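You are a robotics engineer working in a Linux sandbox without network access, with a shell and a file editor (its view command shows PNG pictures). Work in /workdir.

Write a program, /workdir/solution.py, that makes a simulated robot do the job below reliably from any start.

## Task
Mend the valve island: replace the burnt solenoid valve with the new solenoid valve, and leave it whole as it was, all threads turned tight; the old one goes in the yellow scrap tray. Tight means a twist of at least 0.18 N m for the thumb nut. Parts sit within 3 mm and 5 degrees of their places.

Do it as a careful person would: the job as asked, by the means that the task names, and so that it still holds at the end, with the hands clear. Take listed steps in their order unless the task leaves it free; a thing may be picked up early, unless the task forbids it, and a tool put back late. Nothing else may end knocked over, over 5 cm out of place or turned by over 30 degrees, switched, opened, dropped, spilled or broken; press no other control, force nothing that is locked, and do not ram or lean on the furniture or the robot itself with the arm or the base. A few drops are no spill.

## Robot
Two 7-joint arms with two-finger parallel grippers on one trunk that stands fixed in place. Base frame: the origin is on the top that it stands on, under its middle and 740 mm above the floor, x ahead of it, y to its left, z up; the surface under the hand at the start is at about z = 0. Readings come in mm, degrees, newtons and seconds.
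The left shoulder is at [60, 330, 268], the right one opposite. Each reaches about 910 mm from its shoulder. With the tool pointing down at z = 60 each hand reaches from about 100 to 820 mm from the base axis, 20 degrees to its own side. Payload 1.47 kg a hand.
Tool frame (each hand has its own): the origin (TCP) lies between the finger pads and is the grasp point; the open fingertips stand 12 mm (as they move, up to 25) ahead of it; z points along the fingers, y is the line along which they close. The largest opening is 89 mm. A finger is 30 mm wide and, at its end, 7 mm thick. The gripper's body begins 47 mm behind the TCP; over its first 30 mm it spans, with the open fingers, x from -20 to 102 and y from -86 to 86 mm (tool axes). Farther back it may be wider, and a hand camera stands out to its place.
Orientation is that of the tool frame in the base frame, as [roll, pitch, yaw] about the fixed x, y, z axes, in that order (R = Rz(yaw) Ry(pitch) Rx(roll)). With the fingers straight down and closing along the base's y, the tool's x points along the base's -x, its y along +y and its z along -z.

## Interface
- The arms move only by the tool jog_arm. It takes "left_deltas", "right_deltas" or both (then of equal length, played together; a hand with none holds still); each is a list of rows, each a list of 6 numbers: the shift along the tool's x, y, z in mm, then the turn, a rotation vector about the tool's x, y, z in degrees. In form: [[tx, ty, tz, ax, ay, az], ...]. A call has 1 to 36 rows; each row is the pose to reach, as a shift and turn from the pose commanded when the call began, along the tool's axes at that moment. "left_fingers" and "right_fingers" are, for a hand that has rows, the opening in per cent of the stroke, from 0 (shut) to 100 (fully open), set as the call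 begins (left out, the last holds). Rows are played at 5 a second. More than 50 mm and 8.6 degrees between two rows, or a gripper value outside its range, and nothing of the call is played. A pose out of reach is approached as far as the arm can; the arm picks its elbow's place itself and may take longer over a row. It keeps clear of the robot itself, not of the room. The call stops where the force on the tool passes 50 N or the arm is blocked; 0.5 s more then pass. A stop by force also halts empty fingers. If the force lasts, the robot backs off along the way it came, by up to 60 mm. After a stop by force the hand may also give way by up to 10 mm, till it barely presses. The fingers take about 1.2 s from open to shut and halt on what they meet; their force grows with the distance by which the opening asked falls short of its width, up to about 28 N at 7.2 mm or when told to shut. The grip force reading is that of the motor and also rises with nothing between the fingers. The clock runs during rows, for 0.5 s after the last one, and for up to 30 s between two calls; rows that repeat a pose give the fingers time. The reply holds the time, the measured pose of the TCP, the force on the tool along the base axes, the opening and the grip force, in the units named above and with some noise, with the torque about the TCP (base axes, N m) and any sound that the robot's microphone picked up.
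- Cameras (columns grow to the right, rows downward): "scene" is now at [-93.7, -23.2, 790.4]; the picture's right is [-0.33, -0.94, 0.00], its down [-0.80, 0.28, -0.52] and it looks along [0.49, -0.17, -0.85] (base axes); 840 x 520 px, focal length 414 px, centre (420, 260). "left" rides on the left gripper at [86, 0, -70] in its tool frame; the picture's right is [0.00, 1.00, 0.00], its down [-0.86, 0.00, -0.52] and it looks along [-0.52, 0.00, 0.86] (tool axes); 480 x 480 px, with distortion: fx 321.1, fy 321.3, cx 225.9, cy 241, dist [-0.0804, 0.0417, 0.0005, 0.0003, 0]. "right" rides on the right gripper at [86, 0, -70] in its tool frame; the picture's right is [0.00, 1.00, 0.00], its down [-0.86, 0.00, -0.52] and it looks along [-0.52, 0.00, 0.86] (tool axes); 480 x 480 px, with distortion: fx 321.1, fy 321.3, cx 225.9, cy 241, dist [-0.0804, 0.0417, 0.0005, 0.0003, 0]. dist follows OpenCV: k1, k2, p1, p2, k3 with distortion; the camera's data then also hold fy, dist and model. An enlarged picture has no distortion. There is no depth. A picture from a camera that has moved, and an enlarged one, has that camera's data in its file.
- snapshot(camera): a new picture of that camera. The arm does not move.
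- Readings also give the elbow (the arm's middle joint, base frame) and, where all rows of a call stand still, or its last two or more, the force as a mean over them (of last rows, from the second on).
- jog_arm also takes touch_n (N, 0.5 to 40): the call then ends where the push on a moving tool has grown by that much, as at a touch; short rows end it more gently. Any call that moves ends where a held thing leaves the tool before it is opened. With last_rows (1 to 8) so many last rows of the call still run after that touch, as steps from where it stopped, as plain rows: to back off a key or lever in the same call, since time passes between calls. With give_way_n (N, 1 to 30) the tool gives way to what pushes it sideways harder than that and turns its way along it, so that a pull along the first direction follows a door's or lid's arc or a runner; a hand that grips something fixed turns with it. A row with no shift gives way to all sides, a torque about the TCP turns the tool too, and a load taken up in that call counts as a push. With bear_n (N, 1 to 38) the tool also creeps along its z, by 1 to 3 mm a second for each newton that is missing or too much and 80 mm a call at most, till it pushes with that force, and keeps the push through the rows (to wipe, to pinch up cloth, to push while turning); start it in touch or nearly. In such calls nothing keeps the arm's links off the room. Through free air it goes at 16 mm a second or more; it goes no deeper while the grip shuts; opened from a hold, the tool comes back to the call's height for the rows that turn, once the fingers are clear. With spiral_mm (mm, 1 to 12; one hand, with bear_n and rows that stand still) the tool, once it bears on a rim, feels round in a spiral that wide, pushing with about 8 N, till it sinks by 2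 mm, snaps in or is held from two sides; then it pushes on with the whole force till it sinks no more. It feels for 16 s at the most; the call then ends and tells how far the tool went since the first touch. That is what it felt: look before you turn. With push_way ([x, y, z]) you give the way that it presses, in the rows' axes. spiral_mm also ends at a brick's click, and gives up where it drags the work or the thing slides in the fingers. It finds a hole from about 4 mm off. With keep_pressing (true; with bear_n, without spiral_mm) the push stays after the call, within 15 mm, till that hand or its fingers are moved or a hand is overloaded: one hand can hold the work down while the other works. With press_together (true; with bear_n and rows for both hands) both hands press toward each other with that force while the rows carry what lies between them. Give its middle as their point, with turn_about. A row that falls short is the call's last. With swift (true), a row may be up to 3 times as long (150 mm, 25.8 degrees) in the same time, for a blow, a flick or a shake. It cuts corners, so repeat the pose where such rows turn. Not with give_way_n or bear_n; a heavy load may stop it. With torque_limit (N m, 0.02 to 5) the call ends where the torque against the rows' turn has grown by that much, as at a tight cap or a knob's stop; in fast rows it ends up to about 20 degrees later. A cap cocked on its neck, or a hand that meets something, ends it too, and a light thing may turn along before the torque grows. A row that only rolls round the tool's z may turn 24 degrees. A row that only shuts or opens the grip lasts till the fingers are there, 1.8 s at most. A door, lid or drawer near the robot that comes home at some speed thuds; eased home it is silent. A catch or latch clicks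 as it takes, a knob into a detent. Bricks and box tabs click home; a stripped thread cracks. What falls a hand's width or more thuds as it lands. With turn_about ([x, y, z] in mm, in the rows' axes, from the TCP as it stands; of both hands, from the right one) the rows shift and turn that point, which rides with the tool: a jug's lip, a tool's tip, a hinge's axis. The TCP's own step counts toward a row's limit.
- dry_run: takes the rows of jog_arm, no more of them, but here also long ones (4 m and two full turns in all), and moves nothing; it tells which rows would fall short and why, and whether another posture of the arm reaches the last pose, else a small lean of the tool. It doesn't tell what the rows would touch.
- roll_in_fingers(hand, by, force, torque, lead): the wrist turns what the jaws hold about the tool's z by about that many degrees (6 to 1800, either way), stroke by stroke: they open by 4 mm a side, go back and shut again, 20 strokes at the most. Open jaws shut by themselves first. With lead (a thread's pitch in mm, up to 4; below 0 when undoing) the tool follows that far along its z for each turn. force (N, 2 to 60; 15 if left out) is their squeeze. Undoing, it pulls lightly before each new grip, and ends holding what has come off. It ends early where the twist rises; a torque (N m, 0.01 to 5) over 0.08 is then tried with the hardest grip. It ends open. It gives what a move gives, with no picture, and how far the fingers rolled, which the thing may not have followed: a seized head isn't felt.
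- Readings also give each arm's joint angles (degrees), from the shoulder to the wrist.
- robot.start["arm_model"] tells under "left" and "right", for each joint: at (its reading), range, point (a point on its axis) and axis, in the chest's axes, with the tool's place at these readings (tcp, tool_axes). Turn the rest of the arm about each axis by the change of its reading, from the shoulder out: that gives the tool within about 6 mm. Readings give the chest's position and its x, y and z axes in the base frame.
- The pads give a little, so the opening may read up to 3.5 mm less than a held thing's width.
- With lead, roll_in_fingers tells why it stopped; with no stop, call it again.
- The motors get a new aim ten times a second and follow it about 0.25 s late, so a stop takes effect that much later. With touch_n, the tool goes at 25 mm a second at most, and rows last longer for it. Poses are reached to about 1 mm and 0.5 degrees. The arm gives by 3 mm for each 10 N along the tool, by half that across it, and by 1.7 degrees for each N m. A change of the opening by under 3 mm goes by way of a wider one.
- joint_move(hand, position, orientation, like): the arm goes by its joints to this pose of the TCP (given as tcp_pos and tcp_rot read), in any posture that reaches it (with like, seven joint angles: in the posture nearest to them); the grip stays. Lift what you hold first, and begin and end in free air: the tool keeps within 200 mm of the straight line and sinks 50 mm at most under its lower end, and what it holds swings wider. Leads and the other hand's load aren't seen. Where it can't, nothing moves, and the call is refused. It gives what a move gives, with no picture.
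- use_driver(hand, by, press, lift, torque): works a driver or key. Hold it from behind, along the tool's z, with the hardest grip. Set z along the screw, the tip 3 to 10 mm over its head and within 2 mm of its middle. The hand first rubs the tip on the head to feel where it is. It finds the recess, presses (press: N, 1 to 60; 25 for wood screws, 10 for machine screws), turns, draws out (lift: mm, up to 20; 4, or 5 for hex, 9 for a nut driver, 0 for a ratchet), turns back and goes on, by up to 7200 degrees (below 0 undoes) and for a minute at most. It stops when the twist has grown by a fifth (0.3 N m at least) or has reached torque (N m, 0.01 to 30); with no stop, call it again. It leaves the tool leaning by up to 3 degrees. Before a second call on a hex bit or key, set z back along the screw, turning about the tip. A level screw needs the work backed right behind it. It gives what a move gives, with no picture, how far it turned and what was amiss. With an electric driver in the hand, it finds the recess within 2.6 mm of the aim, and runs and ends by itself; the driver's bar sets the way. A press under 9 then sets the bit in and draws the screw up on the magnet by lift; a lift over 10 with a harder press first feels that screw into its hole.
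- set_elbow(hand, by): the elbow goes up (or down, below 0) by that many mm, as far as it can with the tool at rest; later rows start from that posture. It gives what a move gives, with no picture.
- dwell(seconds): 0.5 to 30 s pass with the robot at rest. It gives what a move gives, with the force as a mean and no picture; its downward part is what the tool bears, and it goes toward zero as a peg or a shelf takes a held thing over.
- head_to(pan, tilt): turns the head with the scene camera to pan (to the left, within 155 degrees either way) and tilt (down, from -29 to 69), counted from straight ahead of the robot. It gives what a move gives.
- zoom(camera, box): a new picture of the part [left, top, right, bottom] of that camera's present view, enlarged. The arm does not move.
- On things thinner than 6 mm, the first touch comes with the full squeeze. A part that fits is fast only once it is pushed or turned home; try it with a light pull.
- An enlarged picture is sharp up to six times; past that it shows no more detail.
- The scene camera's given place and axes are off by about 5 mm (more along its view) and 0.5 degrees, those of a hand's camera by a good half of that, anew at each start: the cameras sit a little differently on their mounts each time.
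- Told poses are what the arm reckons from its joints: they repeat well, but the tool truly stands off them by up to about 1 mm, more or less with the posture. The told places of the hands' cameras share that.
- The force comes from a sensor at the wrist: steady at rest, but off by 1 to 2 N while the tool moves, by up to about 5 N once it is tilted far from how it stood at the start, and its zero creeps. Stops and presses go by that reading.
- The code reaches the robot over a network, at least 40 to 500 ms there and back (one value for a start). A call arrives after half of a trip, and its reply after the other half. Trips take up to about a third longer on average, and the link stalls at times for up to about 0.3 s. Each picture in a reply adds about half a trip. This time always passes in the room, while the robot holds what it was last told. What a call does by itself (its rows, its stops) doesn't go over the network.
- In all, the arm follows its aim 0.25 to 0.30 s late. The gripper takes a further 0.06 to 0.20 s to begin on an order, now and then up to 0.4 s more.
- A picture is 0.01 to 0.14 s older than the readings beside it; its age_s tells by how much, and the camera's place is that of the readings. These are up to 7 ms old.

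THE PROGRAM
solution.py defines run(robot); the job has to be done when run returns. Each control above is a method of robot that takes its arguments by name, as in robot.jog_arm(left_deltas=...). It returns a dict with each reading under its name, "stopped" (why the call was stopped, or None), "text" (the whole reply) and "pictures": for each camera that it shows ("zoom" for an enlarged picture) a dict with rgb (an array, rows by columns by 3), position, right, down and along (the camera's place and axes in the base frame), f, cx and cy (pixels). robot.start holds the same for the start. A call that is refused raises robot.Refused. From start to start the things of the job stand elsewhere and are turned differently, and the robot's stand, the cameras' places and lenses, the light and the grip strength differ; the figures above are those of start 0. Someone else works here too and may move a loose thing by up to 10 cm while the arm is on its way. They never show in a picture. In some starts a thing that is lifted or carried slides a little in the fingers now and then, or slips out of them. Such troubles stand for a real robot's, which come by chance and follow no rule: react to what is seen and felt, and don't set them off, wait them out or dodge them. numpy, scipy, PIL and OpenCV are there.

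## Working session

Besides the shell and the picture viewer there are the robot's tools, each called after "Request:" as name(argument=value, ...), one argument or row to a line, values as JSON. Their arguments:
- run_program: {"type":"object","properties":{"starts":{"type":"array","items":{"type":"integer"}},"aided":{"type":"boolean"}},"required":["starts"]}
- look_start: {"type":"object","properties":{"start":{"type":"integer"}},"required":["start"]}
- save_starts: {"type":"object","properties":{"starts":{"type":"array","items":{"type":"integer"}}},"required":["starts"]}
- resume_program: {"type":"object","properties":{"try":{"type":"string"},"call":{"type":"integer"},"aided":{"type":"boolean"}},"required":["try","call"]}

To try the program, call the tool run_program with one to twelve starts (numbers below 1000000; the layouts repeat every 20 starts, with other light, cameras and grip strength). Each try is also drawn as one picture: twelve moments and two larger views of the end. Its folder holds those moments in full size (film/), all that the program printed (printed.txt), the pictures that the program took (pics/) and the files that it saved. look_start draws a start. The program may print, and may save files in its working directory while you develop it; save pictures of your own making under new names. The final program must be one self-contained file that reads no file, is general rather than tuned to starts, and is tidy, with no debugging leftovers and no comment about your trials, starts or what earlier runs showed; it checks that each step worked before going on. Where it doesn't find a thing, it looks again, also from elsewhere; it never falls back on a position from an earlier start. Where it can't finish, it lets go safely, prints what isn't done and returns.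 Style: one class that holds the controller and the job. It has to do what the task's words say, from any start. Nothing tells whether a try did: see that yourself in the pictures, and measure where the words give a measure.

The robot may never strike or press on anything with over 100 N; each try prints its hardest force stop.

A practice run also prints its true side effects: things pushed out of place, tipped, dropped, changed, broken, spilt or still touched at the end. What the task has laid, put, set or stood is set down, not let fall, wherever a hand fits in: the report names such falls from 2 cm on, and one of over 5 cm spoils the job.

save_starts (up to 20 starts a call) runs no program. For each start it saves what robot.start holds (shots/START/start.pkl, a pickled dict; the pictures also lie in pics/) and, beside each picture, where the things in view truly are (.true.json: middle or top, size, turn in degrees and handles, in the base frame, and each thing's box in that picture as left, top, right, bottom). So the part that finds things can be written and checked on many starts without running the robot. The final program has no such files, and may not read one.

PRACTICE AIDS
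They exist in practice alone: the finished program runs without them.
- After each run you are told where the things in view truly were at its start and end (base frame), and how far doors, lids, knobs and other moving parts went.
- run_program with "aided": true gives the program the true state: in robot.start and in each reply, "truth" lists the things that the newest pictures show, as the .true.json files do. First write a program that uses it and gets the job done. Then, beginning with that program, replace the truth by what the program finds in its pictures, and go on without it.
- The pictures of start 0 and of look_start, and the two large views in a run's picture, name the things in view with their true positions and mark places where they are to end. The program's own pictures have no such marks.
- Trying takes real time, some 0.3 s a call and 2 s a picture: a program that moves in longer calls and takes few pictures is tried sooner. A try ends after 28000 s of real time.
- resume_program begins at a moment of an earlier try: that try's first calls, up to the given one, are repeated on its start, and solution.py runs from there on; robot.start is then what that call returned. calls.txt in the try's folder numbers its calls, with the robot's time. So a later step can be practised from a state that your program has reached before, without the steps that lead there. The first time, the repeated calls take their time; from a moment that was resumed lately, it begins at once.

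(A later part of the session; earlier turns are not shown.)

```bash
cd /workdir && sed -n 1,260p src/e_job.py
```

```text
    # ------------------------------------------------------------------ choosing a grip

    @staticmethod
    def upright_hold(name, turn, lean=0):
        """The tool's pose in a part's frame for its usual grip: turned about the upright, and leaning with the camera up."""
        return frame(z=GRIPS[name][0] - 14, rz=turn) @ frame(ry=-lean) @ frame(z=14) @ DOWN

    @staticmethod
    def spare_depth(tool, opening):
        """How far the tool may go on along its fingers before the hand is about to touch the table."""
        return (lowest(tool, gripper(opening)) - 1.5) / -tool[2, 2] if tool[2, 2] < -0.45 else -999.0

    @staticmethod
    def pinched(name, hold):
        """From where to where a part reaches between the pads, with the fingertips at a pose in its frame."""
        pads = apply(hold, np.mgrid[-15:16:3, 0:1, -40:1:4].reshape(3, -1).T)[:, None]
        low, high, across = SOLIDS[name][:, 0], SOLIDS[name][:, 1], np.abs(hold[:3, 1]) > 0.5
        between = np.all((pads > low) & (pads < high) | across, axis=2).any(0)
        reach = (SOLIDS[name][between | (np.arange(len(low)) == 0)] - hold[:3, 3]) @ hold[:3, 1]
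        return reach.min(), reach.max()

    def holds(self, name, pose):
        """Ways to hold a part that lies so: (cost, the tool's pose in the part's frame, width, is it the usual grip).

        The other grips cost the more, the less they bite and the more tipped they have to leave the part.
        """
        leans = (0, 8, -8, 15) if name in VALVES else (0,)
        for turn, lean in itertools.product(range(0, 360, 90 if name in NUTS else 180), leans):
            hold = self.upright_hold(name, turn, lean)
            if tilt(pose) < 35 and self.spare_depth(pose @ hold, GRIPS[name][1]) > -1:
                yield abs(lean) / 8, hold, GRIPS[name][1], True
        middle = frame(*SOLIDS[name][0].mean(0)) @ max(FACES, key=lambda face: (pose @ face)[2, 2])
        offsets = [(along, 0) for along in (-55, 55, 0)] if name in LONG else [(0, shift) for shift in range(-9, 10, 3)]
        for turn, lean, (along, shift) in itertools.product(range(0, 360, 90), range(-30, 61, 15), offsets):
            tips = middle @ frame(rz=turn) @ frame(along, ry=-lean) @ frame(shift) @ DOWN
            low, high = self.pinched(name, tips @ frame(z=3))
            width = high - low
            hold = tips @ frame(y=(low + high) / 2, z=-tip_reach(width))
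            for rest in sorted(RESTS[name], key=tilt) if width < 60 else []:
                most = min(10, self.spare_depth(pose @ hold, width), self.spare_depth(rest @ hold, width))
                for depth in np.arange(most, -3, -5):
                    cost = 10 + tilt(rest) / 4 - min(depth, 15 - abs(shift), 6) - depth / 10 + abs(lean) / 15
                    yield cost + 5 * (name in LONG and not along), hold @ frame(z=depth), width, False
                if most > -3:
                    break

    def grasps(self, name, hands, failed=()):
        """The ways in which these hands can take a loose part, best first, but none near a pose that has failed.

        Each is (hand, hold, width, how much wider to open, can the part be fitted as so held).
        """
        pose, queue = self.lies[name], []
        for (cost, hold, width, usual), hand in itertools.product(self.holds(name, pose), hands):
            fit = usual and hand == self.worker and (
                name in NUTS or self.posture(hand, self.homes[name] @ hold) is not None)
            if not fit:
                cost += 15 + norm(pose[:3, 3] - self.base(hand)) / 100 + 5 * (hand != self.worker)
            queue.append((cost, len(queue), None, hand, hold, width, fit))
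        heapq.heapify(queue)
        while queue:
            cost, index, room, hand, hold, width, fit = heapq.heappop(queue)
            if room is not None:
                yield hand, hold, width, 10 + min(room, 12), fit
            elif (all(norm(unframe(inv(tool) @ pose @ hold)) > 20 for tool in failed)
                  and (room := self.room_to_grip(hand, pose @ hold, width + 10, name)) > 0):
                heapq.heappush(queue, (cost + max(0, 12 - room), index, room, hand, hold, width, fit))

    # ------------------------------------------------------------------ handling

    def use(self, hand):
        """Go on with a hand; the one used till now is parked if it is the other."""
        if hand != self.hand:
            self.park(self.hand)
            self.hand = hand

    def approach(self, name, failed):
        """Bring a hand over a loose part, for the best grip that it can get to. Returns that way to take it, or None."""
        for hand, hold, width, gap, fit in itertools.islice(self.grasps(name, HANDS, failed), 40):
            hover = backed(self.lies[name] @ hold, HOVER)
            if self.room_to_grip(hand, hover, 89, name) > 6:
                self.use(hand)
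                if self.reach(hover):
                    return hold, width, gap, fit
        return None

    def nudge(self, name):
        """Draw a part out into the open, with the shut fingertips pressing lightly on top of it."""
        def openness(shift):
            points = apply(self.lies[name], extent(name)) + shift
            return min([norm(points[:, :2], axis=1).min() - 100]
                       + [self.gaps(points, other).min() for other in self.lies if other != name])

        shifts = [apply(frame(rz=turn), [length, 0, 0]) for turn in range(0, 360, 30) for length in (15, 30, 45)]
        shift = max(shifts, key=lambda shift: openness(shift) + openness(shift / 2))
        body = apply(self.lies[name], SHAPES[name][name == "bar"][1])
        top = frame(*body[:, :2].mean(0) + 4 * shift[:2] / norm(shift), body[:, 2].max())
        tools = [(hand, top @ frame(rz=turn) @ frame(ry=-lean) @ frame(z=tip_reach(0)) @ DOWN)
                 for hand in (self.worker, OTHER[self.worker]) for lean in (0, -25, 25) for turn in range(0, 360, 30)]
        rooms = [min(10, *(self.room_to_grip(hand, frame(*way) @ tool, 0, name) for way in (0 * shift, shift)))
                 for hand, tool in tools]
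        for room, (hand, tool) in sorted(zip(rooms, tools), key=lambda entry: -entry[0]):
            if room > 0:
                self.use(hand)
                self.fingers(0)
                if self.reach(backed(tool, HOVER)):
                    if self.feel(8 - HOVER, 3, 5) or self.feel(-16, 2):
                        self.play(self.line(frame(*shift) @ self.aim[hand], 3), bear_n=4)
                    self.move(backed(self.aim[hand], HOVER))
                    return self.fingers(89)
        raise RuntimeError(f"no hand can get at the {name}")

    def close_on(self, name, hold, width, gap):
        """From above, go down round a part and grip it. Tells whether it is held."""
        grasp = self.lies[name] @ hold
        self.move(backed(grasp, HOVER), opening=width + gap)
        self.feel(-HOVER, 6, 5)
        if self.tool()[2, 3] < grasp[2, 3] + 3:
            self.fingers(0)
            if abs(self.read("opening") - width) < 3.6:
                del self.lies[name]
                self.note_held(name, width, grasp, hold)
                return True
            self.fingers(width + gap)
        self.move(backed(grasp, HOVER))
        return False

    def note_held(self, name, width, grasp, hold):
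        """The fingers centre a part, but along their faces it stays where it was."""
        offset = unframe(inv(self.tool()) @ grasp) * [1, 0, 1, 0, 1, 0]
        self.held, self.width = name, width
        self.grip = self.seems = frame(*offset) @ inv(hold)
        view = self.look(name, self.tool() @ self.grip, 15)
        seems, score = self.sight(view, 1 if self.hand == self.worker else 4, self.grip)
        if score > LIKELY:
            self.seems = seems

    def pick(self, name):
        """Take a loose part up. Tells whether it can be fitted as it is held."""
        points, failed = corners(SHAPES[name]), []
        for _ in range(12):
            way = self.approach(name, failed)
            if way is None:
                self.nudge(name)
                failed.clear()
            else:
                believed, pose = self.lies[name], self.verify(name)
                if pose is not None:
                    self.lies[name] = pose
                    if norm(apply(pose, points) - apply(believed, points), axis=1).max() > 9:
                        continue
                    if self.close_on(name, *way[:3]):
                        self.move(backed(self.aim[self.hand], 25))
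                        return way[3]
                failed.append(self.lies[name] @ way[0])
            self.search(name)
        raise RuntimeError(f"the {name} cannot be gripped")

    def sight(self, view, scale, start):
        """The held part's pose in the tool's frame as a view shows it, and how well, if it is so many mm off a start."""
        tool = self.tool()
        reaches = [reach for reach in (12, 8, 4, 2.5, 1.5, 0.8) if reach <= 3 * scale]
        pose, score = self.fit_pose([view], SHAPES[self.held], tool @ start, tool @ PADS,
                                    np.array([0.5, 0.5, 1, 0, 0.8, 0]) * scale, reaches)
        shift = unframe(inv(tool @ PADS) @ pose @ inv(start) @ PADS) * [1, 0, 1, 0, 1, 0]
        return PADS @ frame(*shift) @ inv(PADS) @ start, score

    def regard(self):
        """Look at the held part, and allow for it if it has slid in the fingers."""
        view = self.look(self.held, self.tool() @ self.grip, 15)
        sights = [self.sight(view, scale, self.seems) for scale in (1, 4)]
        if max(score for _, score in sights) < LIKELY + 0.1:
            view = self.look(self.held, self.tool() @ frame(z=20) @ self.grip, 40)
            sights += [self.sight(view, 4, PADS @ frame(z=z, ry=ry) @ inv(PADS) @ self.seems)
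                       for z in range(0, 41, 10) for ry in range(-45, 46, 15)]
        seems, score = max(sights, key=lambda sight: sight[1] + 0.1 * (sight is sights[0]))
        before, after = (apply(inv(self.mount[self.hand]) @ pose, corners(SHAPES[self.held])) for pose in (self.seems, seems))
        if score > LIKELY and np.median(norm(np.cross(before, after), axis=1) / norm(before, axis=1)) > 0.7:
            slide = seems @ inv(self.seems)
            self.grip, self.seems = slide @ self.grip, seems
            if norm(unframe(inv(PADS) @ slide @ PADS)) > 10:
                raise InterruptedError(f"The {self.held} has slid far in the fingers.")

    def height_over(self, pose):
        return (self.tool() @ self.grip)[2, 3] - pose[2, 3]

    def release(self, gap, pose):
        """Open the fingers, and draw them up off the part, which lies at a pose."""
        name, self.held = self.held, None
        self.lies[name] = pose
        self.fingers(self.width + gap)
        self.move(backed(self.aim[self.hand], HOVER))

    def set_down(self, pose, leeway=8.0):
        """Lay the held part at a pose, by touch. Tells whether it could be reached, and was free within a leeway."""
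        if not self.reach(raised(pose, 40) @ inv(self.grip)):
            return False
        self.regard()
        self.move(raised(pose, 40) @ inv(self.grip))
        if not (self.feel(-26, 5, 5) or self.feel(-24, 3)) or self.height_over(pose) > leeway:
            self.move(raised(self.aim[self.hand], 15))
            return False
        self.release(12, pose)
        return True

    def best_rest(self):
        """The most upright way in which the part can be laid down as it is held."""
        return max(RESTS[self.held], key=lambda rest: min(self.spare_depth(rest @ inv(self.grip), self.width), -4) - tilt(rest) / 90)

    def bare_places(self, name):
        """Places with enough bare table round them for a part that lies along the island, nearest first."""
        free = self.bare.copy()
        for other in self.lies:
            free &= self.gaps(self.cells, other) > (35 if other == "new valve" else 5)
        length = np.ptp(corners(SHAPES[name]), axis=0).max()
        size = (np.array([length, 20 if name in LONG else length]) + 50) // 20 * 2 + 1
        free = cv2.erode(free.astype(np.uint8), np.ones(size.astype(int), np.uint8), borderValue=0) > 0
        places = self.cells[free & (norm(self.cells - self.base(self.worker), axis=-1) > 235)]
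        return places[np.argsort(norm(places - self.tool()[:3, 3], axis=1))]

    def put_aside(self):
        """Lay the held part, as upright as may be, at the nearest place where the working hand can take it again."""
        name, rest = self.held, self.best_rest()
        holds = sorted(self.holds(name, rest), key=lambda hold: hold[0])[:2]
        yaws = bearing(self.island[:3, 0]) + np.array((0, 180) if name in LONG else (0, 180, 90, 270, 45, 135, 225, 315))
        tried = []
        for place, yaw in itertools.product(self.bare_places(name)[::3], yaws):
            pose = frame(*place, rz=yaw) @ rest
            if (len(tried) < 5 and all(norm(place - other) > 50 for other in tried)
                    and self.room_to_grip(self.hand, pose @ inv(self.grip), self.width + 14, name) > 18
                    and any(self.room_to_grip(self.worker, pose @ hold, width + 14, name) > 18 for _, hold, width, _ in holds)):
                if self.set_down(pose, 8 + 8 * len(tried)):
                    return
                tried.append(place)
        raise RuntimeError(f"there is no room for the {name}")

    def pass_over(self):
        """Let the other hand take the part from the one that holds it still. Tells whether it has."""
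        name, giver, grip, held_width = self.held, self.hand, self.grip, self.width
        self.held, self.lies[name], self.hand = None, self.tool() @ grip, OTHER[giver]
        for _, hold, width, _, _ in itertools.islice(self.grasps(name, [self.hand]), 3):
            if self.reach(backed(self.lies[name] @ hold, HOVER)) and self.close_on(name, hold, width, 26):
                pose, self.hand, self.width, taken_width = self.tool() @ self.grip, giver, held_width, self.width
                self.release(26, pose)
                self.use(OTHER[giver])
                self.held, self.width = name, taken_width
                del self.lies[name]
                return True
        self.use(giver)
        self.held = name
        del self.lies[name]
        return False

    def hand_over(self):
        """Roll the held bridge or bar a quarter turn toward upright, by way of the other hand."""
        name, rest = self.held, self.best_rest()
        roll = np.degrees(np.arctan2(rest[2, 1], rest[2, 2]))
        toward = np.sign(self.base()[1])
        for x, z, y, yaw in itertools.product((330, 260, 400), (130, 190), (0, -80, 80), (0, 180, 30, 210, -30, 150)):
            pose = frame(x, y, z, rz=yaw) @ frame(rx=roll - np.copysign(50, roll))
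```

```bash
cd /workdir && sed -n 260,520p src/e_job.py
```

```text
            pose = frame(x, y, z, rz=yaw) @ frame(rx=roll - np.copysign(50, roll))
            tool = pose @ inv(self.grip)
            if tool[1, 2] * toward < 0 and self.room(tool) > 30 and self.reach(tool):
                self.regard()
                if self.pass_over():
                    return
        raise RuntimeError(f"the {name} cannot be passed to the other hand")

    def rearrange(self):
        """Lay the held part down so that it can be gripped better, and see how it has come to lie."""
        name = self.held
        if name in LONG and tilt(self.best_rest()) > 45:
            self.hand_over()
        self.put_aside()
        self.search(name)

    def recover(self, name):
        """After a mishap: lay the part aside if it is still held and comes free, else let it be.

        Then see how it lies, and the loose parts next to it, which it may have hit.
        """
        if self.held and not self.feel(30, 15, 5):
            self.put_aside()
        else:
            if self.held:
                self.held, self.lies[name] = None, self.tool() @ self.grip
            self.fingers(min(89, max(self.width, self.read("opening")) + 7))
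            self.feel(30, 15, 5)
        self.fingers(89)
        self.search(name)
        points = apply(self.lies[name], extent(name))
        for other in [other for other in RESTS if other != name and other in self.lies]:
            if not self.seated(other, self.lies[other]) and self.gaps(points, other).min() < 20:
                self.search(other)

    def carry(self, name, deliver):
        """Take a part and deliver it; if it gets away, find it and take it anew."""
        astray = False
        for _ in range(16):
            try:
                if astray:
                    self.recover(name)
                    astray = False
                if self.seated(name, self.lies[name]):
                    self.unscrew(name) if name in NUTS else self.pull_out(name)
                elif deliver == self.put_aside and np.allclose(self.lies[name][2], (0, 0, 1, 0), atol=0.01):
                    return
                elif not self.pick(name):
                    self.rearrange()
                    continue
                return deliver()
            except InterruptedError as trouble:
                print(trouble)
                astray = True
        raise RuntimeError(f"the {name} cannot be carried")

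    # ------------------------------------------------------------------ work on the island

    def grip_seated(self, name, turn):
        hold = self.upright_hold(name, turn)
        for _ in range(3):
            self.travel(raised(self.lies[name] @ hold, HOVER))
            if self.close_on(name, hold, GRIPS[name][1], 7):
                return
        raise RuntimeError(f"the {name} cannot be gripped in its seat")

    def pull_out(self, name):
        """Draw a part straight up out of its seat."""
        facing = bearing(self.lies[name][:3, 0]) - self.azimuth(self.lies[name])
        self.grip_seated(name, 0 if abs(wrap(facing)) < 90 else 180)
        if self.feel(GRIPS[name][2] + 12, 35, 5):
            raise RuntimeError(f"the {name} does not come out")
        self.move(raised(self.aim[self.hand], max(0.0, 95 - self.height_over(self.island))))
        self.regard()

    def enter(self, home, rest, force):
        """Feel the held part into its seat and push it down to a height. Tells the force while it hung free."""
        entry = GRIPS[self.held][2]
        over = max(entry + 8, 96 - home[2, 3])
        self.travel(raised(home, over) @ inv(self.grip))
        for attempt in range(5):
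            self.regard()
            self.move(raised(home, over) @ inv(self.grip))
            slack = self.read("ft_force")[2]
            if not self.feel(entry + 3 - over, 5, 5):
                self.feel(-entry - 5, 4)
            if attempt and abs(self.height_over(home) - entry) < 4:
                down = inv(self.aim[self.hand])[:3, :3] @ [0, 0, -1]
                self.play([self.aim[self.hand]] * 2, bear_n=8, spiral_mm=2 + attempt, push_way=down.tolist())
            if self.height_over(home) < entry + 2:
                self.feel(rest - self.height_over(home) - force / 2.5, force)
            if self.height_over(home) < rest + 3.5:
                return slack
            if self.feel(over - self.height_over(home), 20, 5):
                break
        raise InterruptedError(f"The {self.held} does not go into its seat.")

    def plug_in(self):
        """Push the held valve or bridge home, and try it with a light pull."""
        name, home = self.held, self.homes[self.held]
        for force in (20, 26, 32):
            slack = self.enter(home, 0, force)
            seated = raised(self.aim[self.hand], self.tool()[2, 3] - self.aim[self.hand][2, 3])
            if any(self.weigh(raised(seated, by)) < slack - 3 for by in (1.2, 2.1, 3)):
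                self.weigh(raised(seated, -2))
                return self.release(7, home)
        raise RuntimeError(f"the {name} does not snap home")

    def lay_bar(self):
        self.enter(self.homes["bar"], 0, 6)
        self.release(7, self.homes["bar"])

    def scrap(self):
        """Set the held valve down in the middle of the tray."""
        for _ in range(4):
            tray = self.lies["tray"]
            poses = [tray @ frame(z=TRAY_FLOOR, rz=turn) for turn in range(0, 360, 30)]
            pose = max(poses, key=lambda pose: min(15, self.room(raised(pose, 20) @ inv(self.grip))))
            self.travel(raised(pose, 100) @ inv(self.grip))
            seen, score = self.fit_flat([self.look("tray", tray, 30)], SHAPES["tray"], [tray], (20, 12, 6, 4))[0]
            if score < LIKELY:
                self.search("tray")
                continue
            self.lies["tray"] = seen
            if self.set_down(seen @ inv(tray) @ pose):
                return
        raise RuntimeError("the burnt valve cannot be set down in the tray")

    # ------------------------------------------------------------------ the thumb nuts

    def stroke_ends(self, name):
        """The least and the greatest heading for turning a nut at which opening fingers miss the post beside it."""
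        azimuth = self.azimuth(self.homes[name])
        post = bearing(self.island[:3, :3] @ [-17 * np.sign(HOMES[name][0, 3]), 20, 0])
        return [next(azimuth + sense * turn for turn in range(WRIST_TURN - 4, 60, -2)
                     if not 32 < abs(wrap(2 * (azimuth + sense * turn + 90 - post))) < 94) for sense in (-1, 1)]

    def roll(self, name, start, end, rise, step=23.0):
        """The tool's poses on a nut's axis from one heading to another, so far over the usual height."""
        place = self.homes[name][:3, 3] + [0, 0, TURNING_HEIGHT + rise]
        return [frame(*place, rz=heading) @ DOWN for heading in np.linspace(start, end, int(abs(end - start) / step) + 2)]

    def heading(self, name):
        azimuth = self.azimuth(self.homes[name])
        return azimuth + wrap(bearing(self.aim[self.hand][:3, 0]) - azimuth)

    def wind_back(self, name, end, rise=0.0):
        """Open the fingers and turn the wrist to a heading, high enough to pass the post."""
        rows = self.roll(name, self.heading(name), end, max(rise, 3.5)) + self.roll(name, end, end, rise)[:1]
        if not self.play([self.aim[self.hand]] + rows, GRIPS[name][1] + 7):
            raise InterruptedError("The hand met something on its way.")

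    def stroke(self, name, start, end, rise, step, limit):
        """Take a fresh grip on a nut and turn it. Tells whether the twist rose to the limit."""
        self.wind_back(name, start)
        stopped = not self.play([self.aim[self.hand]] + self.roll(name, start, end, rise, step), 0, torque_limit=limit)
        if abs(self.read("opening") - GRIPS[name][1]) > 3.6:
            raise InterruptedError(f"The {name} is not between the fingers.")
        return stopped

    def unscrew(self, name):
        """Turn a nut off, stroke by stroke, till a light pull lifts it."""
        low, high = self.stroke_ends(name)
        lead, risen = PITCH * (high - low) / 360, (self.lies[name] - self.homes[name])[2, 3]
        self.grip_seated(name, low - bearing(self.lies[name][:3, 0]))
        self.held, self.lies[name] = None, self.homes[name]
        self.wind_back(name, low)
        slack = self.weigh(self.aim[self.hand])
        for _ in range(18):
            if self.stroke(name, low, high, lead, 23, 1.5):
                raise RuntimeError(f"the {name} does not turn")
            risen += lead
            if risen > THREAD and self.weigh(raised(self.aim[self.hand], 3)) > slack - 3 and not self.feel(16, 8, 4):
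                del self.lies[name]
                self.note_held(name, GRIPS[name][1], self.tool(), self.upright_hold(name, 0))
                self.move(raised(self.aim[self.hand], 12))
                return
        raise RuntimeError(f"the {name} does not come off")

    def screw_on(self):
        """Set the held nut on its stud and turn it down till it is tight.

        A stroke ends at the first peak of the twist, so the firm one is given several times.
        """
        name, home = self.held, self.homes[self.held]
        low, high = self.stroke_ends(name)
        self.enter(frame(*home[:3, 3], rz=high - bearing(inv(self.grip)[:3, 0])), THREAD, 6)
        self.held, self.lies[name], sunk = None, home, 0.0
        for _ in range(20):
            stopped = self.stroke(name, high, low, -0.7 if sunk else -1.5, 23, 0.1)
            sunk += PITCH * (high - self.heading(name)) / 360
            if stopped and self.stroke(name, high, high - 60, 0, 3, TIGHT):
                if sunk < THREAD - 2:
                    raise InterruptedError(f"The {name} jams before it is down.")
                for _ in range(3):
                    self.stroke(name, high, high - 60, 0, 3, FIRM)
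                return self.wind_back(name, self.heading(name), HOVER / 2)
        raise RuntimeError(f"the {name} does not get tight")

    # ------------------------------------------------------------------ the job

    def let_go(self):
        """Set down what is held, at a bare place or else where the hand is, and draw the open hand up."""
        try:
            if self.held:
                self.put_aside()
        except Exception as trouble:
            print(trouble)
        if self.held:
            self.held = None
            self.feel(-self.tool()[2, 3], 4, 5)
        self.fingers(min(89.0, self.read("opening") + 8))
        self.play(self.line(raised(self.aim[self.hand], max(0.0, 220 - self.aim[self.hand][2, 3]))))

    def steps(self):
        return [("look round", self.survey),
                ("take the contact bridge off", lambda: self.carry("bridge", self.put_aside)),
                ("take the nut at A off", lambda: self.carry(NUTS[0], self.put_aside)),
                ("take the nut at E off", lambda: self.carry(NUTS[1], self.put_aside)),
                ("take the clamp bar off", lambda: self.carry("bar", self.put_aside)),
                ("find the burnt valve", self.find_burnt_valve),
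                ("put the burnt valve in the tray", lambda: self.carry("burnt valve", self.scrap)),
                ("plug the new valve in", lambda: self.carry("new valve", self.plug_in)),
                ("lay the clamp bar on", lambda: self.carry("bar", self.lay_bar)),
                ("tighten the nut at A", lambda: self.carry(NUTS[0], self.screw_on)),
                ("tighten the nut at E", lambda: self.carry(NUTS[1], self.screw_on)),
                ("plug the contact bridge on", lambda: self.carry("bridge", self.plug_in))]

    def mend(self):
        steps = self.steps()
        for index, (words, step) in enumerate(steps):
            try:
                step()
            except Exception as trouble:
                print(f"Stopped: {str(trouble).rstrip('.')}. Not done: {'; '.join(words for words, _ in steps[index:])}.")
                break
            print("Done:", words)
        self.let_go()


def run(robot):
    ValveIslandMender(robot).mend()
```

```bash
cd /workdir && ls runs | tail -20 && cat tmp/rec.sh && cat src/z_dev.py && cat tmp/x_drop.py && cat tmp/st.py tmp/t22.py tmp/pv.py
```

```text
041_start317
042_start300
042_start307
042_start312
042_start317
043_start300
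043_start307
043_start312
043_start317
044_start312
045_start500
045_start501
045_start502
045_start503
045_start504
045_start506
045_start507
045_start508
045_start509
045_start512
#!/bin/bash
# digest of recoveries
for R in "$@"; do echo "== $R"; awk '/^STEP/{on=0; st=$2} /DROP|recover/{if(!on) print "-- step " st; on=1} on' runs/$R/log.txt | grep -E "^--|DROP|FOUND|grasp |FAILED|SLID|REFUSED|stops so far.*STOP|pass_over/close_on/fingers|ident3" | sed -E 's/\[ +/[/g; s/  +/ /g; s/ d\[[^]]*\] at \[[^]]*\] x\[[^]]*\] z\[[^]]*\]//; s/ y\[[^]]*\]//; s/ x\[[^]]*\]//' | cut -c1-${W:-130}; done


# ================= development wrapper (not part of the final program)
import pickle, re, sys, time, traceback
np.set_printoptions(precision=2, suppress=True, linewidth=200)
TRUE = {"bridge": "contact bridge", "bar": "clamp bar", "new valve": "new solenoid valve", "burnt valve": "burnt solenoid valve",
        NUTS[0]: "thumb nut", NUTS[1]: "thumb nut", "tray": "scrap tray", "island": "clamp bar"}
QUIET = ("<module>", "run", "mend", "<lambda>", "play", "carry", "run_path", "_run_module_code", "_run_code", "_run_module_as_main", "go", "<genexpr>", "call", "<listcomp>")


class Dev(ValveIslandMender):
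    n = 0
    def __init__(s, robot):
        s.log = open("log.txt", "w", buffering=1); s.last_pic = None; s.k = 0; s.mute = 0; s.cpu = time.process_time()
        super().__init__(robot)
    def loc(s, pose):
        u = inv(s.island) @ pose
        return f"{u[:3, 3].round(1)} h{bearing(u[:3, 0]):.1f} t{np.degrees(np.arccos(min(1, abs(u[2, 2])))):.1f}"
    def part(s, pose):
        u = inv(s.island) @ pose
        return f"{u[:3, 3].round(1)} x{u[:3, 0].round(2)} z{u[:3, 2].round(2)}"
    def call(s, control, **a):
        who = "/".join(dict.fromkeys(f.name for f in traceback.extract_stack()[:-1] if f.name not in QUIET))
        s.n += 1
        cpu = time.process_time() - s.cpu
        if cpu > 3: s.log.write(f"     cpu {cpu:.1f}\n")
        try:
            r = super().call(control, **a)
        except Exception as e:
            s.log.write(f"#{s.n} {who} {control} REFUSED {e}\n"); s.cpu = time.process_time(); raise
        if control in ("zoom", "snapshot"):
            p = dict(next(iter(r["pictures"].values()))); c = a["camera"]
            p.update(tool=s.tool(c) if c in HANDS else None, opening=s.reading.get(c + "_opening"), mount=s.mount[c], truth=r.get("truth"),
                     lies=dict(s.lies), held=s.held, grip=s.grip, island=s.island)
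            s.last_pic = p; s.k = 0
            ok, p2 = cv2.imencode(".png", p["rgb"]); pickle.dump({**p, "rgb": p2}, open(f"v{s.n:03d}.pkl", "wb"))
            s.log.write(f"#{s.n} {who} {c} {a.get('box')}\n")
        else:
            extra = " | ".join(l for l in r["text"].split("\n") if l and not l.startswith(("left_", "right_", "clock", "chest", "head", "truth")) and "allow a turn" not in l)
            extra = re.sub(r"stopped in row (\d+) \([a-z]+ hand\): the (force|torque)[^|]*", r"STOP\1 \2 ", extra)
            tr = [t for t in r.get("truth") or [] if t["name"] == TRUE.get(s.held)]
            if tr and s.held:
                c = corners(SHAPES[s.held]); mid = apply(s.tool() @ s.grip, (c.min(0) + c.max(0)) / 2)
                t = min(tr, key=lambda t: norm(t["centre"] - mid)); extra = f"held{(s.tool()[:3, :3].T @ (t['centre'] - mid)).round(0)} tilt{t['tilt']} " + extra
            if "stroke" in who and "torque_limit" in a:
                extra += " yaw " + str([t["yaw"] for t in r.get("truth") or [] if t["name"] == "thumb nut" and norm(t["centre"][:2] - s.tool()[:2, 3]) < 20]) + f" grip {s.read('grip_force')}"
            o = {k.split("_")[-1] if "fingers" in k else k: (round(v, 2) if isinstance(v, float) else v) for k, v in a.items() if "deltas" not in k and k not in ("position", "orientation", "like", "hand", "push_way")}
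            s.log.write(f"#{s.n} t{r['clock']:.0f} {who} {s.hand[0]} {o or ''} {s.loc(s.tool())} F{(s.island[:3, :3].T @ s.read('ft_force')).round(1)} Tz{s.read('ft_torque')[2]} op{s.read('opening')} {extra[:170]}\n")
        s.cpu = time.process_time()
        return r
    def note(s, view, shape, guess, pose, score, kind):
        if s.mute: return
        name = next((k for k, v in SHAPES.items() if v is shape), "?")
        t = [t for t in (s.last_pic or {}).get("truth") or [] if t["name"] == TRUE.get(name)]
        c = corners(shape); mid = apply(pose, (c.min(0) + c.max(0)) / 2) if name != "island" else apply(pose, [0, 0, 69])
        err = ""
        if t:
            t = min(t, key=lambda t: norm(mid - t["centre"])); err = f" err{(s.island[:3, :3].T @ (mid - t['centre'])).round(1)} truetilt{t['tilt']}"
        s.log.write(f"     {kind} {name} {score:.2f} d{unframe(inv(guess) @ pose).round(1)} at {s.part(pose)}{err}\n")
        s.k += 1
        if s.k == 1 or score > s.best:
            s.best = score
            im = s.last_pic["rgb"][:, :, ::-1].copy()
            e = s.edges(view, shape, pose, 1.2); px = s.project(view, apply(inv(view["camera"]) @ pose, e["places"]))
            for q, c, m in zip(px, e["clear"], e["miss"]):
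                cv2.circle(im, (int(q[0] * 16), int(q[1] * 16)), 20, (0, 255, 0) if c > .5 and abs(m) < .64 else (255, 0, 255), -1, cv2.LINE_AA, 4)
            cv2.putText(im, f"{s.n} {name} {score:.2f}", (5, 20), 0, .6, (0, 0, 255), 2); cv2.imwrite(f"f{s.n:03d}.jpg", im)
    def muted(s, f, *a):
        s.mute += 1
        try: return f(*a)
        finally: s.mute -= 1
    def fit_flat(s, views, shape, guesses, *a):
        r = s.muted(super().fit_flat, views, shape, guesses, *a)
        if r: s.note(views[-1], shape, guesses[0], *r[0], "flat")
        return r
    def fit_pose(s, views, shape, guess, *a):
        r = super().fit_pose(views, shape, guess, *a); s.note(views[-1], shape, guess, *r, "pose"); return r
    def identify(s, name, views, rests, guess, *a):
        r = s.muted(super().identify, name, views, rests, guess, *a); s.note(views[-1], SHAPES[name], guess, *r, f"ident{len(views)}"); return r
    def calibrate(s, *a):
        r = super().calibrate(*a); s.log.write(f"     mount {unframe(s.mount[s.hand])} island {unframe(s.island)} {r}\n"); return r
    def approach(s, name, least):
        r = super().approach(name, least)
        if r is None: s.log.write(f"     grasp {name} NONE\n"); return r
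        s.log.write(f"     grasp {name} {s.hand} hold{r[0][:3, 3].round(1)} z{r[0][:3, 2].round(2)} y{r[0][:3, 1].round(2)} w{r[1]:.0f} gap{r[2]:.0f} fit {r[3]}\n"); return r
    def regard(s):
        g = s.grip; super().regard()
        s.log.write(f"     regard {s.held} {'SLID ' + str(unframe(s.grip @ inv(g))) if s.grip is not g else 'still'}\n")
    def verify(s, name):
        b = s.lies[name]; r = s.muted(super().verify, name)
        t = [t for t in (s.last_pic or {}).get("truth") or [] if t["name"] == TRUE.get(name)]
        if r is None: s.log.write(f"     verify {name} NONE\n"); return r
        c = corners(SHAPES[name]); mid = apply(r, (c.min(0) + c.max(0)) / 2)
        err = min((s.island[:3, :3].T @ (mid - t["centre"]) for t in t), key=norm, default=np.zeros(3)).round(1)
        s.log.write(f"     verify {name} {s.hand} d{unframe(inv(b) @ r).round(1)} at {s.part(r)} err{err}\n"); return r
    def search(s, name):
        super().search(name); s.log.write(f"     FOUND {name} {s.part(s.lies[name])}\n")
    SKIP = 0
    def steps(s):
        def wrapped(i, step):
            def go():
                state = {k: v for k, v in s.__dict__.items() if k not in ("robot", "log", "last_pic", "reading", "cpu")}
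                state["start"] = {k: v for k, v in s.robot.start.items() if k not in ("pictures", "truth")}
                state["was"] = {k: v for k, v in s.reading.items() if k not in ("pictures", "truth", "text")}
                pickle.dump(state, open(f"state{i}.pkl", "wb")); s.log.write(f"STEP {i} after call {s.n}\n")
                s.step = i
                try: step()
                except Exception as e:
                    s.log.write("FAILED " + repr(e) + " " + " ".join(f"{f.name}:{f.lineno}" for f in traceback.extract_tb(e.__traceback__)) + "\n")
                    state.update({k: v for k, v in s.__dict__.items() if k in state}, was={k: v for k, v in s.reading.items() if k not in ("pictures", "truth", "text")})
                    pickle.dump(state, open("state99.pkl", "wb")); raise
            return go
        return [(w, wrapped(i, f)) for i, (w, f) in enumerate(super().steps())][s.SKIP:]
    def resume(s, blob, skip):
        import base64, zlib
        state = pickle.loads(zlib.decompress(base64.b64decode(blob)))
        class Proxy:
            def __getattr__(p, k, r=s.robot): return getattr(r, k)
        s.robot = Proxy(); s.robot.start = state.pop("start"); s.reading = {**state.pop("was"), **s.reading}; s.__dict__.update(state); s.SKIP = skip


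RESUME = None


def run(robot):
    if RESUME:
        robot.start.setdefault("pictures", {})
    import builtins
    globals()["print"] = lambda *a: None if a[0] == "Done:" else builtins.print(*a)
    d = Dev(robot)
    if RESUME:
        d.resume(*RESUME)
    d.mend()


DevBase = Dev
class Dev(DevBase):
    """practice only: lets parts go at random moments to exercise the recovery"""
    SALT, CHANCE, ONLY = 4, 0.4, None
    plan = None
    def carry(s, name, deliver):
        if not hasattr(s, "rng"):
            s.rng = np.random.default_rng([s.SALT, int(abs(s.mount["scene"][0, 3]) * 100)])
        want = s.rng.random() < s.CHANCE and (s.ONLY is None or s.step in s.ONLY)
        s.plan = min(1.0, s.rng.uniform(0.1, 1.1)) if want else None
        return super().carry(name, deliver)
    def swing(s, goal, angles):
        if s.held and s.plan:
            share, s.plan = s.plan, None
            a = s.read("joint angles") * (1 - share) + angles * share
            super().swing(goal if share == 1 else s.links(s.hand, a)[0], a)
            s.log.write(f"     DROP {s.held} at {s.part(s.tool() @ s.grip)}\n"); print("drop", s.step, s.held)
            s.call("jog_arm", **s.rows([s.aim[s.hand]] * 2), **{s.hand + "_fingers": float(min(100, (s.width + 5) / 0.9))})
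            s.call("jog_arm", **s.rows([s.aim[s.hand]]), **{s.hand + "_fingers": 0})
            s.check_held()
        return super().swing(goal, angles)
exec(open('/workdir/tmp/vt.py').read())
import re
def state(run,step):
    s=ValveIslandMender(FakeRobot(0)); st=pickle.load(open(f'/workdir/runs/{run}/state{step}.pkl','rb'))
    s.robot.start=st.pop('start'); s.reading=st.pop('was'); s.__dict__.update(st)
    return s
exec(open('/workdir/tmp/st.py').read())
def pose_of(s,p,x,z):
    z=np.array(z,float); z/=norm(z); x=np.array(x,float); x-=z*(x@z); x/=norm(x); m=frame(*p); m[:3,:3]=np.c_[x,np.cross(z,x),z]; return s.island@m
def show(s,name,k=5):
    t=time.time(); n=0
    for hand,hold,width,gap,fit in s.grasps(name,HANDS):
        T=s.lies[name]@hold; s.held,s.width,s.grip=name,width,inv(hold)
        print('  ',hand,'hold',hold[:3,3].round(1),'y',hold[:3,1].round(1),'lean',round(180-tilt(T)),'w',round(width,1),'gap',round(gap,1),'hover',round(s.room_to_grip(hand,backed(T,HOVER),89,name)),'rest tilt',round(tilt(s.best_rest())),f'{time.time()-t:.1f}s'); s.held=None
        n+=1
        if n>=k: break
    if not n: print('  none',time.time()-t)
if __name__=='__main__':
    for run,step,vv,name,p,x,z in (('026_start0',6,158,'burnt valve',[189.9,-46.8,16.9],[.2,-.23,.95],[.72,.69,.02]),('026_start1',7,259,'new valve',[-22.1,165.3,10],[0,0,1],[-.4,-.92,0])):
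        s=state(run,step); s.lies=pickle.load(open(f'/workdir/runs/{run}/v{vv}.pkl','rb'))['lies']; s.lies[name]=pose_of(s,p,x,z); print(run); show(s,name)
# pv.py RUN n n n ... : montage of recorded views (overlay if there is one)
import sys,os
exec(open('/workdir/tmp/vt.py').read())
run=sys.argv[1]; ims=[]
for n in sys.argv[2:]:
    if ':' in n: run,n=n.split(':')
    f=f'/workdir/runs/{run}/f{int(n):03d}.jpg'
    if os.path.exists(f): im=cv2.imread(f)
    else:
        p=pickle.load(open(f'/workdir/runs/{run}/v{int(n):03d}.pkl','rb')); im=cv2.imdecode(p['rgb'],1)[:,:,::-1].copy(); cv2.putText(im,n,(5,20),0,.6,(0,0,255),2)
    k=480/max(im.shape[:2]); ims.append(cv2.resize(im,None,fx=k,fy=k,interpolation=cv2.INTER_AREA))
sheet(ims,min(4,len(ims)),float(os.environ.get('S',.8)))
```

```bash
cd /workdir && W=190 tmp/rec.sh runs/045_start509 | cut -c1-190 | tail -70
```

```text
== runs/045_start509awk: fatal: cannot open file `runs/runs/045_start509/log.txt' for reading: No such file or directory
```

```bash
cd /workdir && W=170 tmp/rec.sh 045_start509 | tail -45; grep -n "FAILED" runs/045_start509/log.txt; cat runs/045_start509/printed.txt | tail -40 | cut -c1-220
```

```text
 FOUND nut at A [-200.4 61.3 12.6] z[-0.69 0.72 0. ]
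 grasp nut at A right hold[-0. -18.2 26.9] z[0. 0.87 -0.5 ] w25 gap22 fit False
 ident3 nut at A 0.77 err[-0.7 0.4 0.6] truetilt90
 FOUND nut at A [-200.3 61.1 12.6] z[-0.69 0.73 0. ]
 grasp nut at A right hold[-9. -15. 7.5] z[0. 1. -0.] w15 gap22 fit False
 ident3 nut at A 0.78 err[0. -0.2 0.6] truetilt90
 FOUND nut at A [-200.9 60.6 12.6] z[-0.7 0.71 0. ]
 grasp nut at A right hold[-0. -18.2 26.9] z[0. 0.87 -0.5 ] w25 gap22 fit False
 ident3 nut at A 0.42 err[-4. -51.6 -59.4] truetilt0
 ident3 nut at A 0.78 err[-0.4 -0.2 0.6] truetilt90
 FOUND nut at A [-201.3 60.6 12.6] z[-0.7 0.72 0. ]
 grasp nut at A right hold[-9. -15. 7.5] z[0. 1. -0.] w15 gap22 fit False
 ident3 nut at A 0.73 err[-0.1 0.1 0.6] truetilt90
 FOUND nut at A [-201.1 60.8 12.6] z[-0.69 0.72 0. ]
 grasp nut at A right hold[-0. -14.9 0.5] z[0. 1. -0.] w25 gap22 fit False
 ident3 nut at A 0.80 err[0. 0. 0.6] truetilt90
 FOUND nut at A [-199.5 60.8 12.6] z[-0.69 0.72 0. ]
 grasp nut at A right hold[-0. -18.2 26.9] z[0. 0.87 -0.5 ] w25 gap22 fit False
 ident3 nut at A 0.80 err[0.1 0.2 0.6] truetilt90
 FOUND nut at A [-199.5 61. 12.6] z[-0.7 0.72 0. ]
 grasp nut at A right hold[-9. -15. 7.5] z[0. 1. -0.] w15 gap22 fit False
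 ident3 nut at A 0.78 err[-0.5 -0.4 0.6] truetilt90
 FOUND nut at A [-200.8 61.1 12.6] z[-0.7 0.72 0. ]
 grasp nut at A right hold[-0. -18.2 26.9] z[0. 0.87 -0.5 ] w25 gap22 fit False
 ident3 nut at A 0.80 err[-0.4 -0.3 0.6] truetilt90
 FOUND nut at A [-200.6 61.3 12.6] z[-0.71 0.71 0. ]
 grasp nut at A right hold[-9. -15. 7.5] z[0. 1. -0.] w15 gap22 fit False
 ident3 nut at A 0.75 err[0.3 -0.5 0.6] truetilt90
 FOUND nut at A [-200. 60.9 12.6] z[-0.69 0.72 0. ]
 grasp nut at A right hold[-0. -18.2 26.9] z[0. 0.87 -0.5 ] w25 gap22 fit False
 ident3 nut at A 0.83 err[0.1 -0.1 0.6] truetilt90
 FOUND nut at A [-200.2 61.4 12.6] z[-0.7 0.72 0. ]
 grasp nut at A right hold[-9. -15. 7.5] z[0. 1. -0.] w15 gap22 fit False
 ident3 nut at A 0.74 err[-0.4 -0.2 0.6] truetilt90
 FOUND nut at A [-200.7 61.3 12.6] z[-0.7 0.72 0. ]
 grasp nut at A right hold[-0. -18.2 26.9] z[0. 0.87 -0.5 ] w25 gap22 fit False
 ident3 nut at A 0.69 err[-0.8 0.1 0.6] truetilt90
 FOUND nut at A [-200.9 61.7 12.6] z[-0.72 0.7 0. ]
 grasp nut at A right hold[-9. -15. 7.5] z[0. 1. -0.] w15 gap22 fit False
 ident3 nut at A 0.77 err[-0.5 0. 0.6] truetilt90
 FOUND nut at A [-200.8 61.5 12.6] z[-0.7 0.72 0. ]
 grasp nut at A right hold[-0. -14.9 0.5] z[0. 1. -0.] w25 gap22 fit False
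 ident3 nut at A 0.81 err[0.2 0. 0.6] truetilt90
 FOUND nut at A [-199.4 60.8 12.6] z[-0.69 0.72 0. ]
FAILED RuntimeError('the nut at A cannot be carried') go:1607 <lambda>:1478 carry:1646 carry:1315
1480:FAILED RuntimeError('the nut at A cannot be carried') go:1607 <lambda>:1478 carry:1646 carry:1315
drop 2 nut at A
The nut at A slipped out of the fingers.
Stopped: the nut at A cannot be carried. Not done: take the nut at A off; take the nut at E off; take the clamp bar off; find the burnt valve; put the burnt valve in the tray; plug the new valve in; lay the clamp bar on;
```

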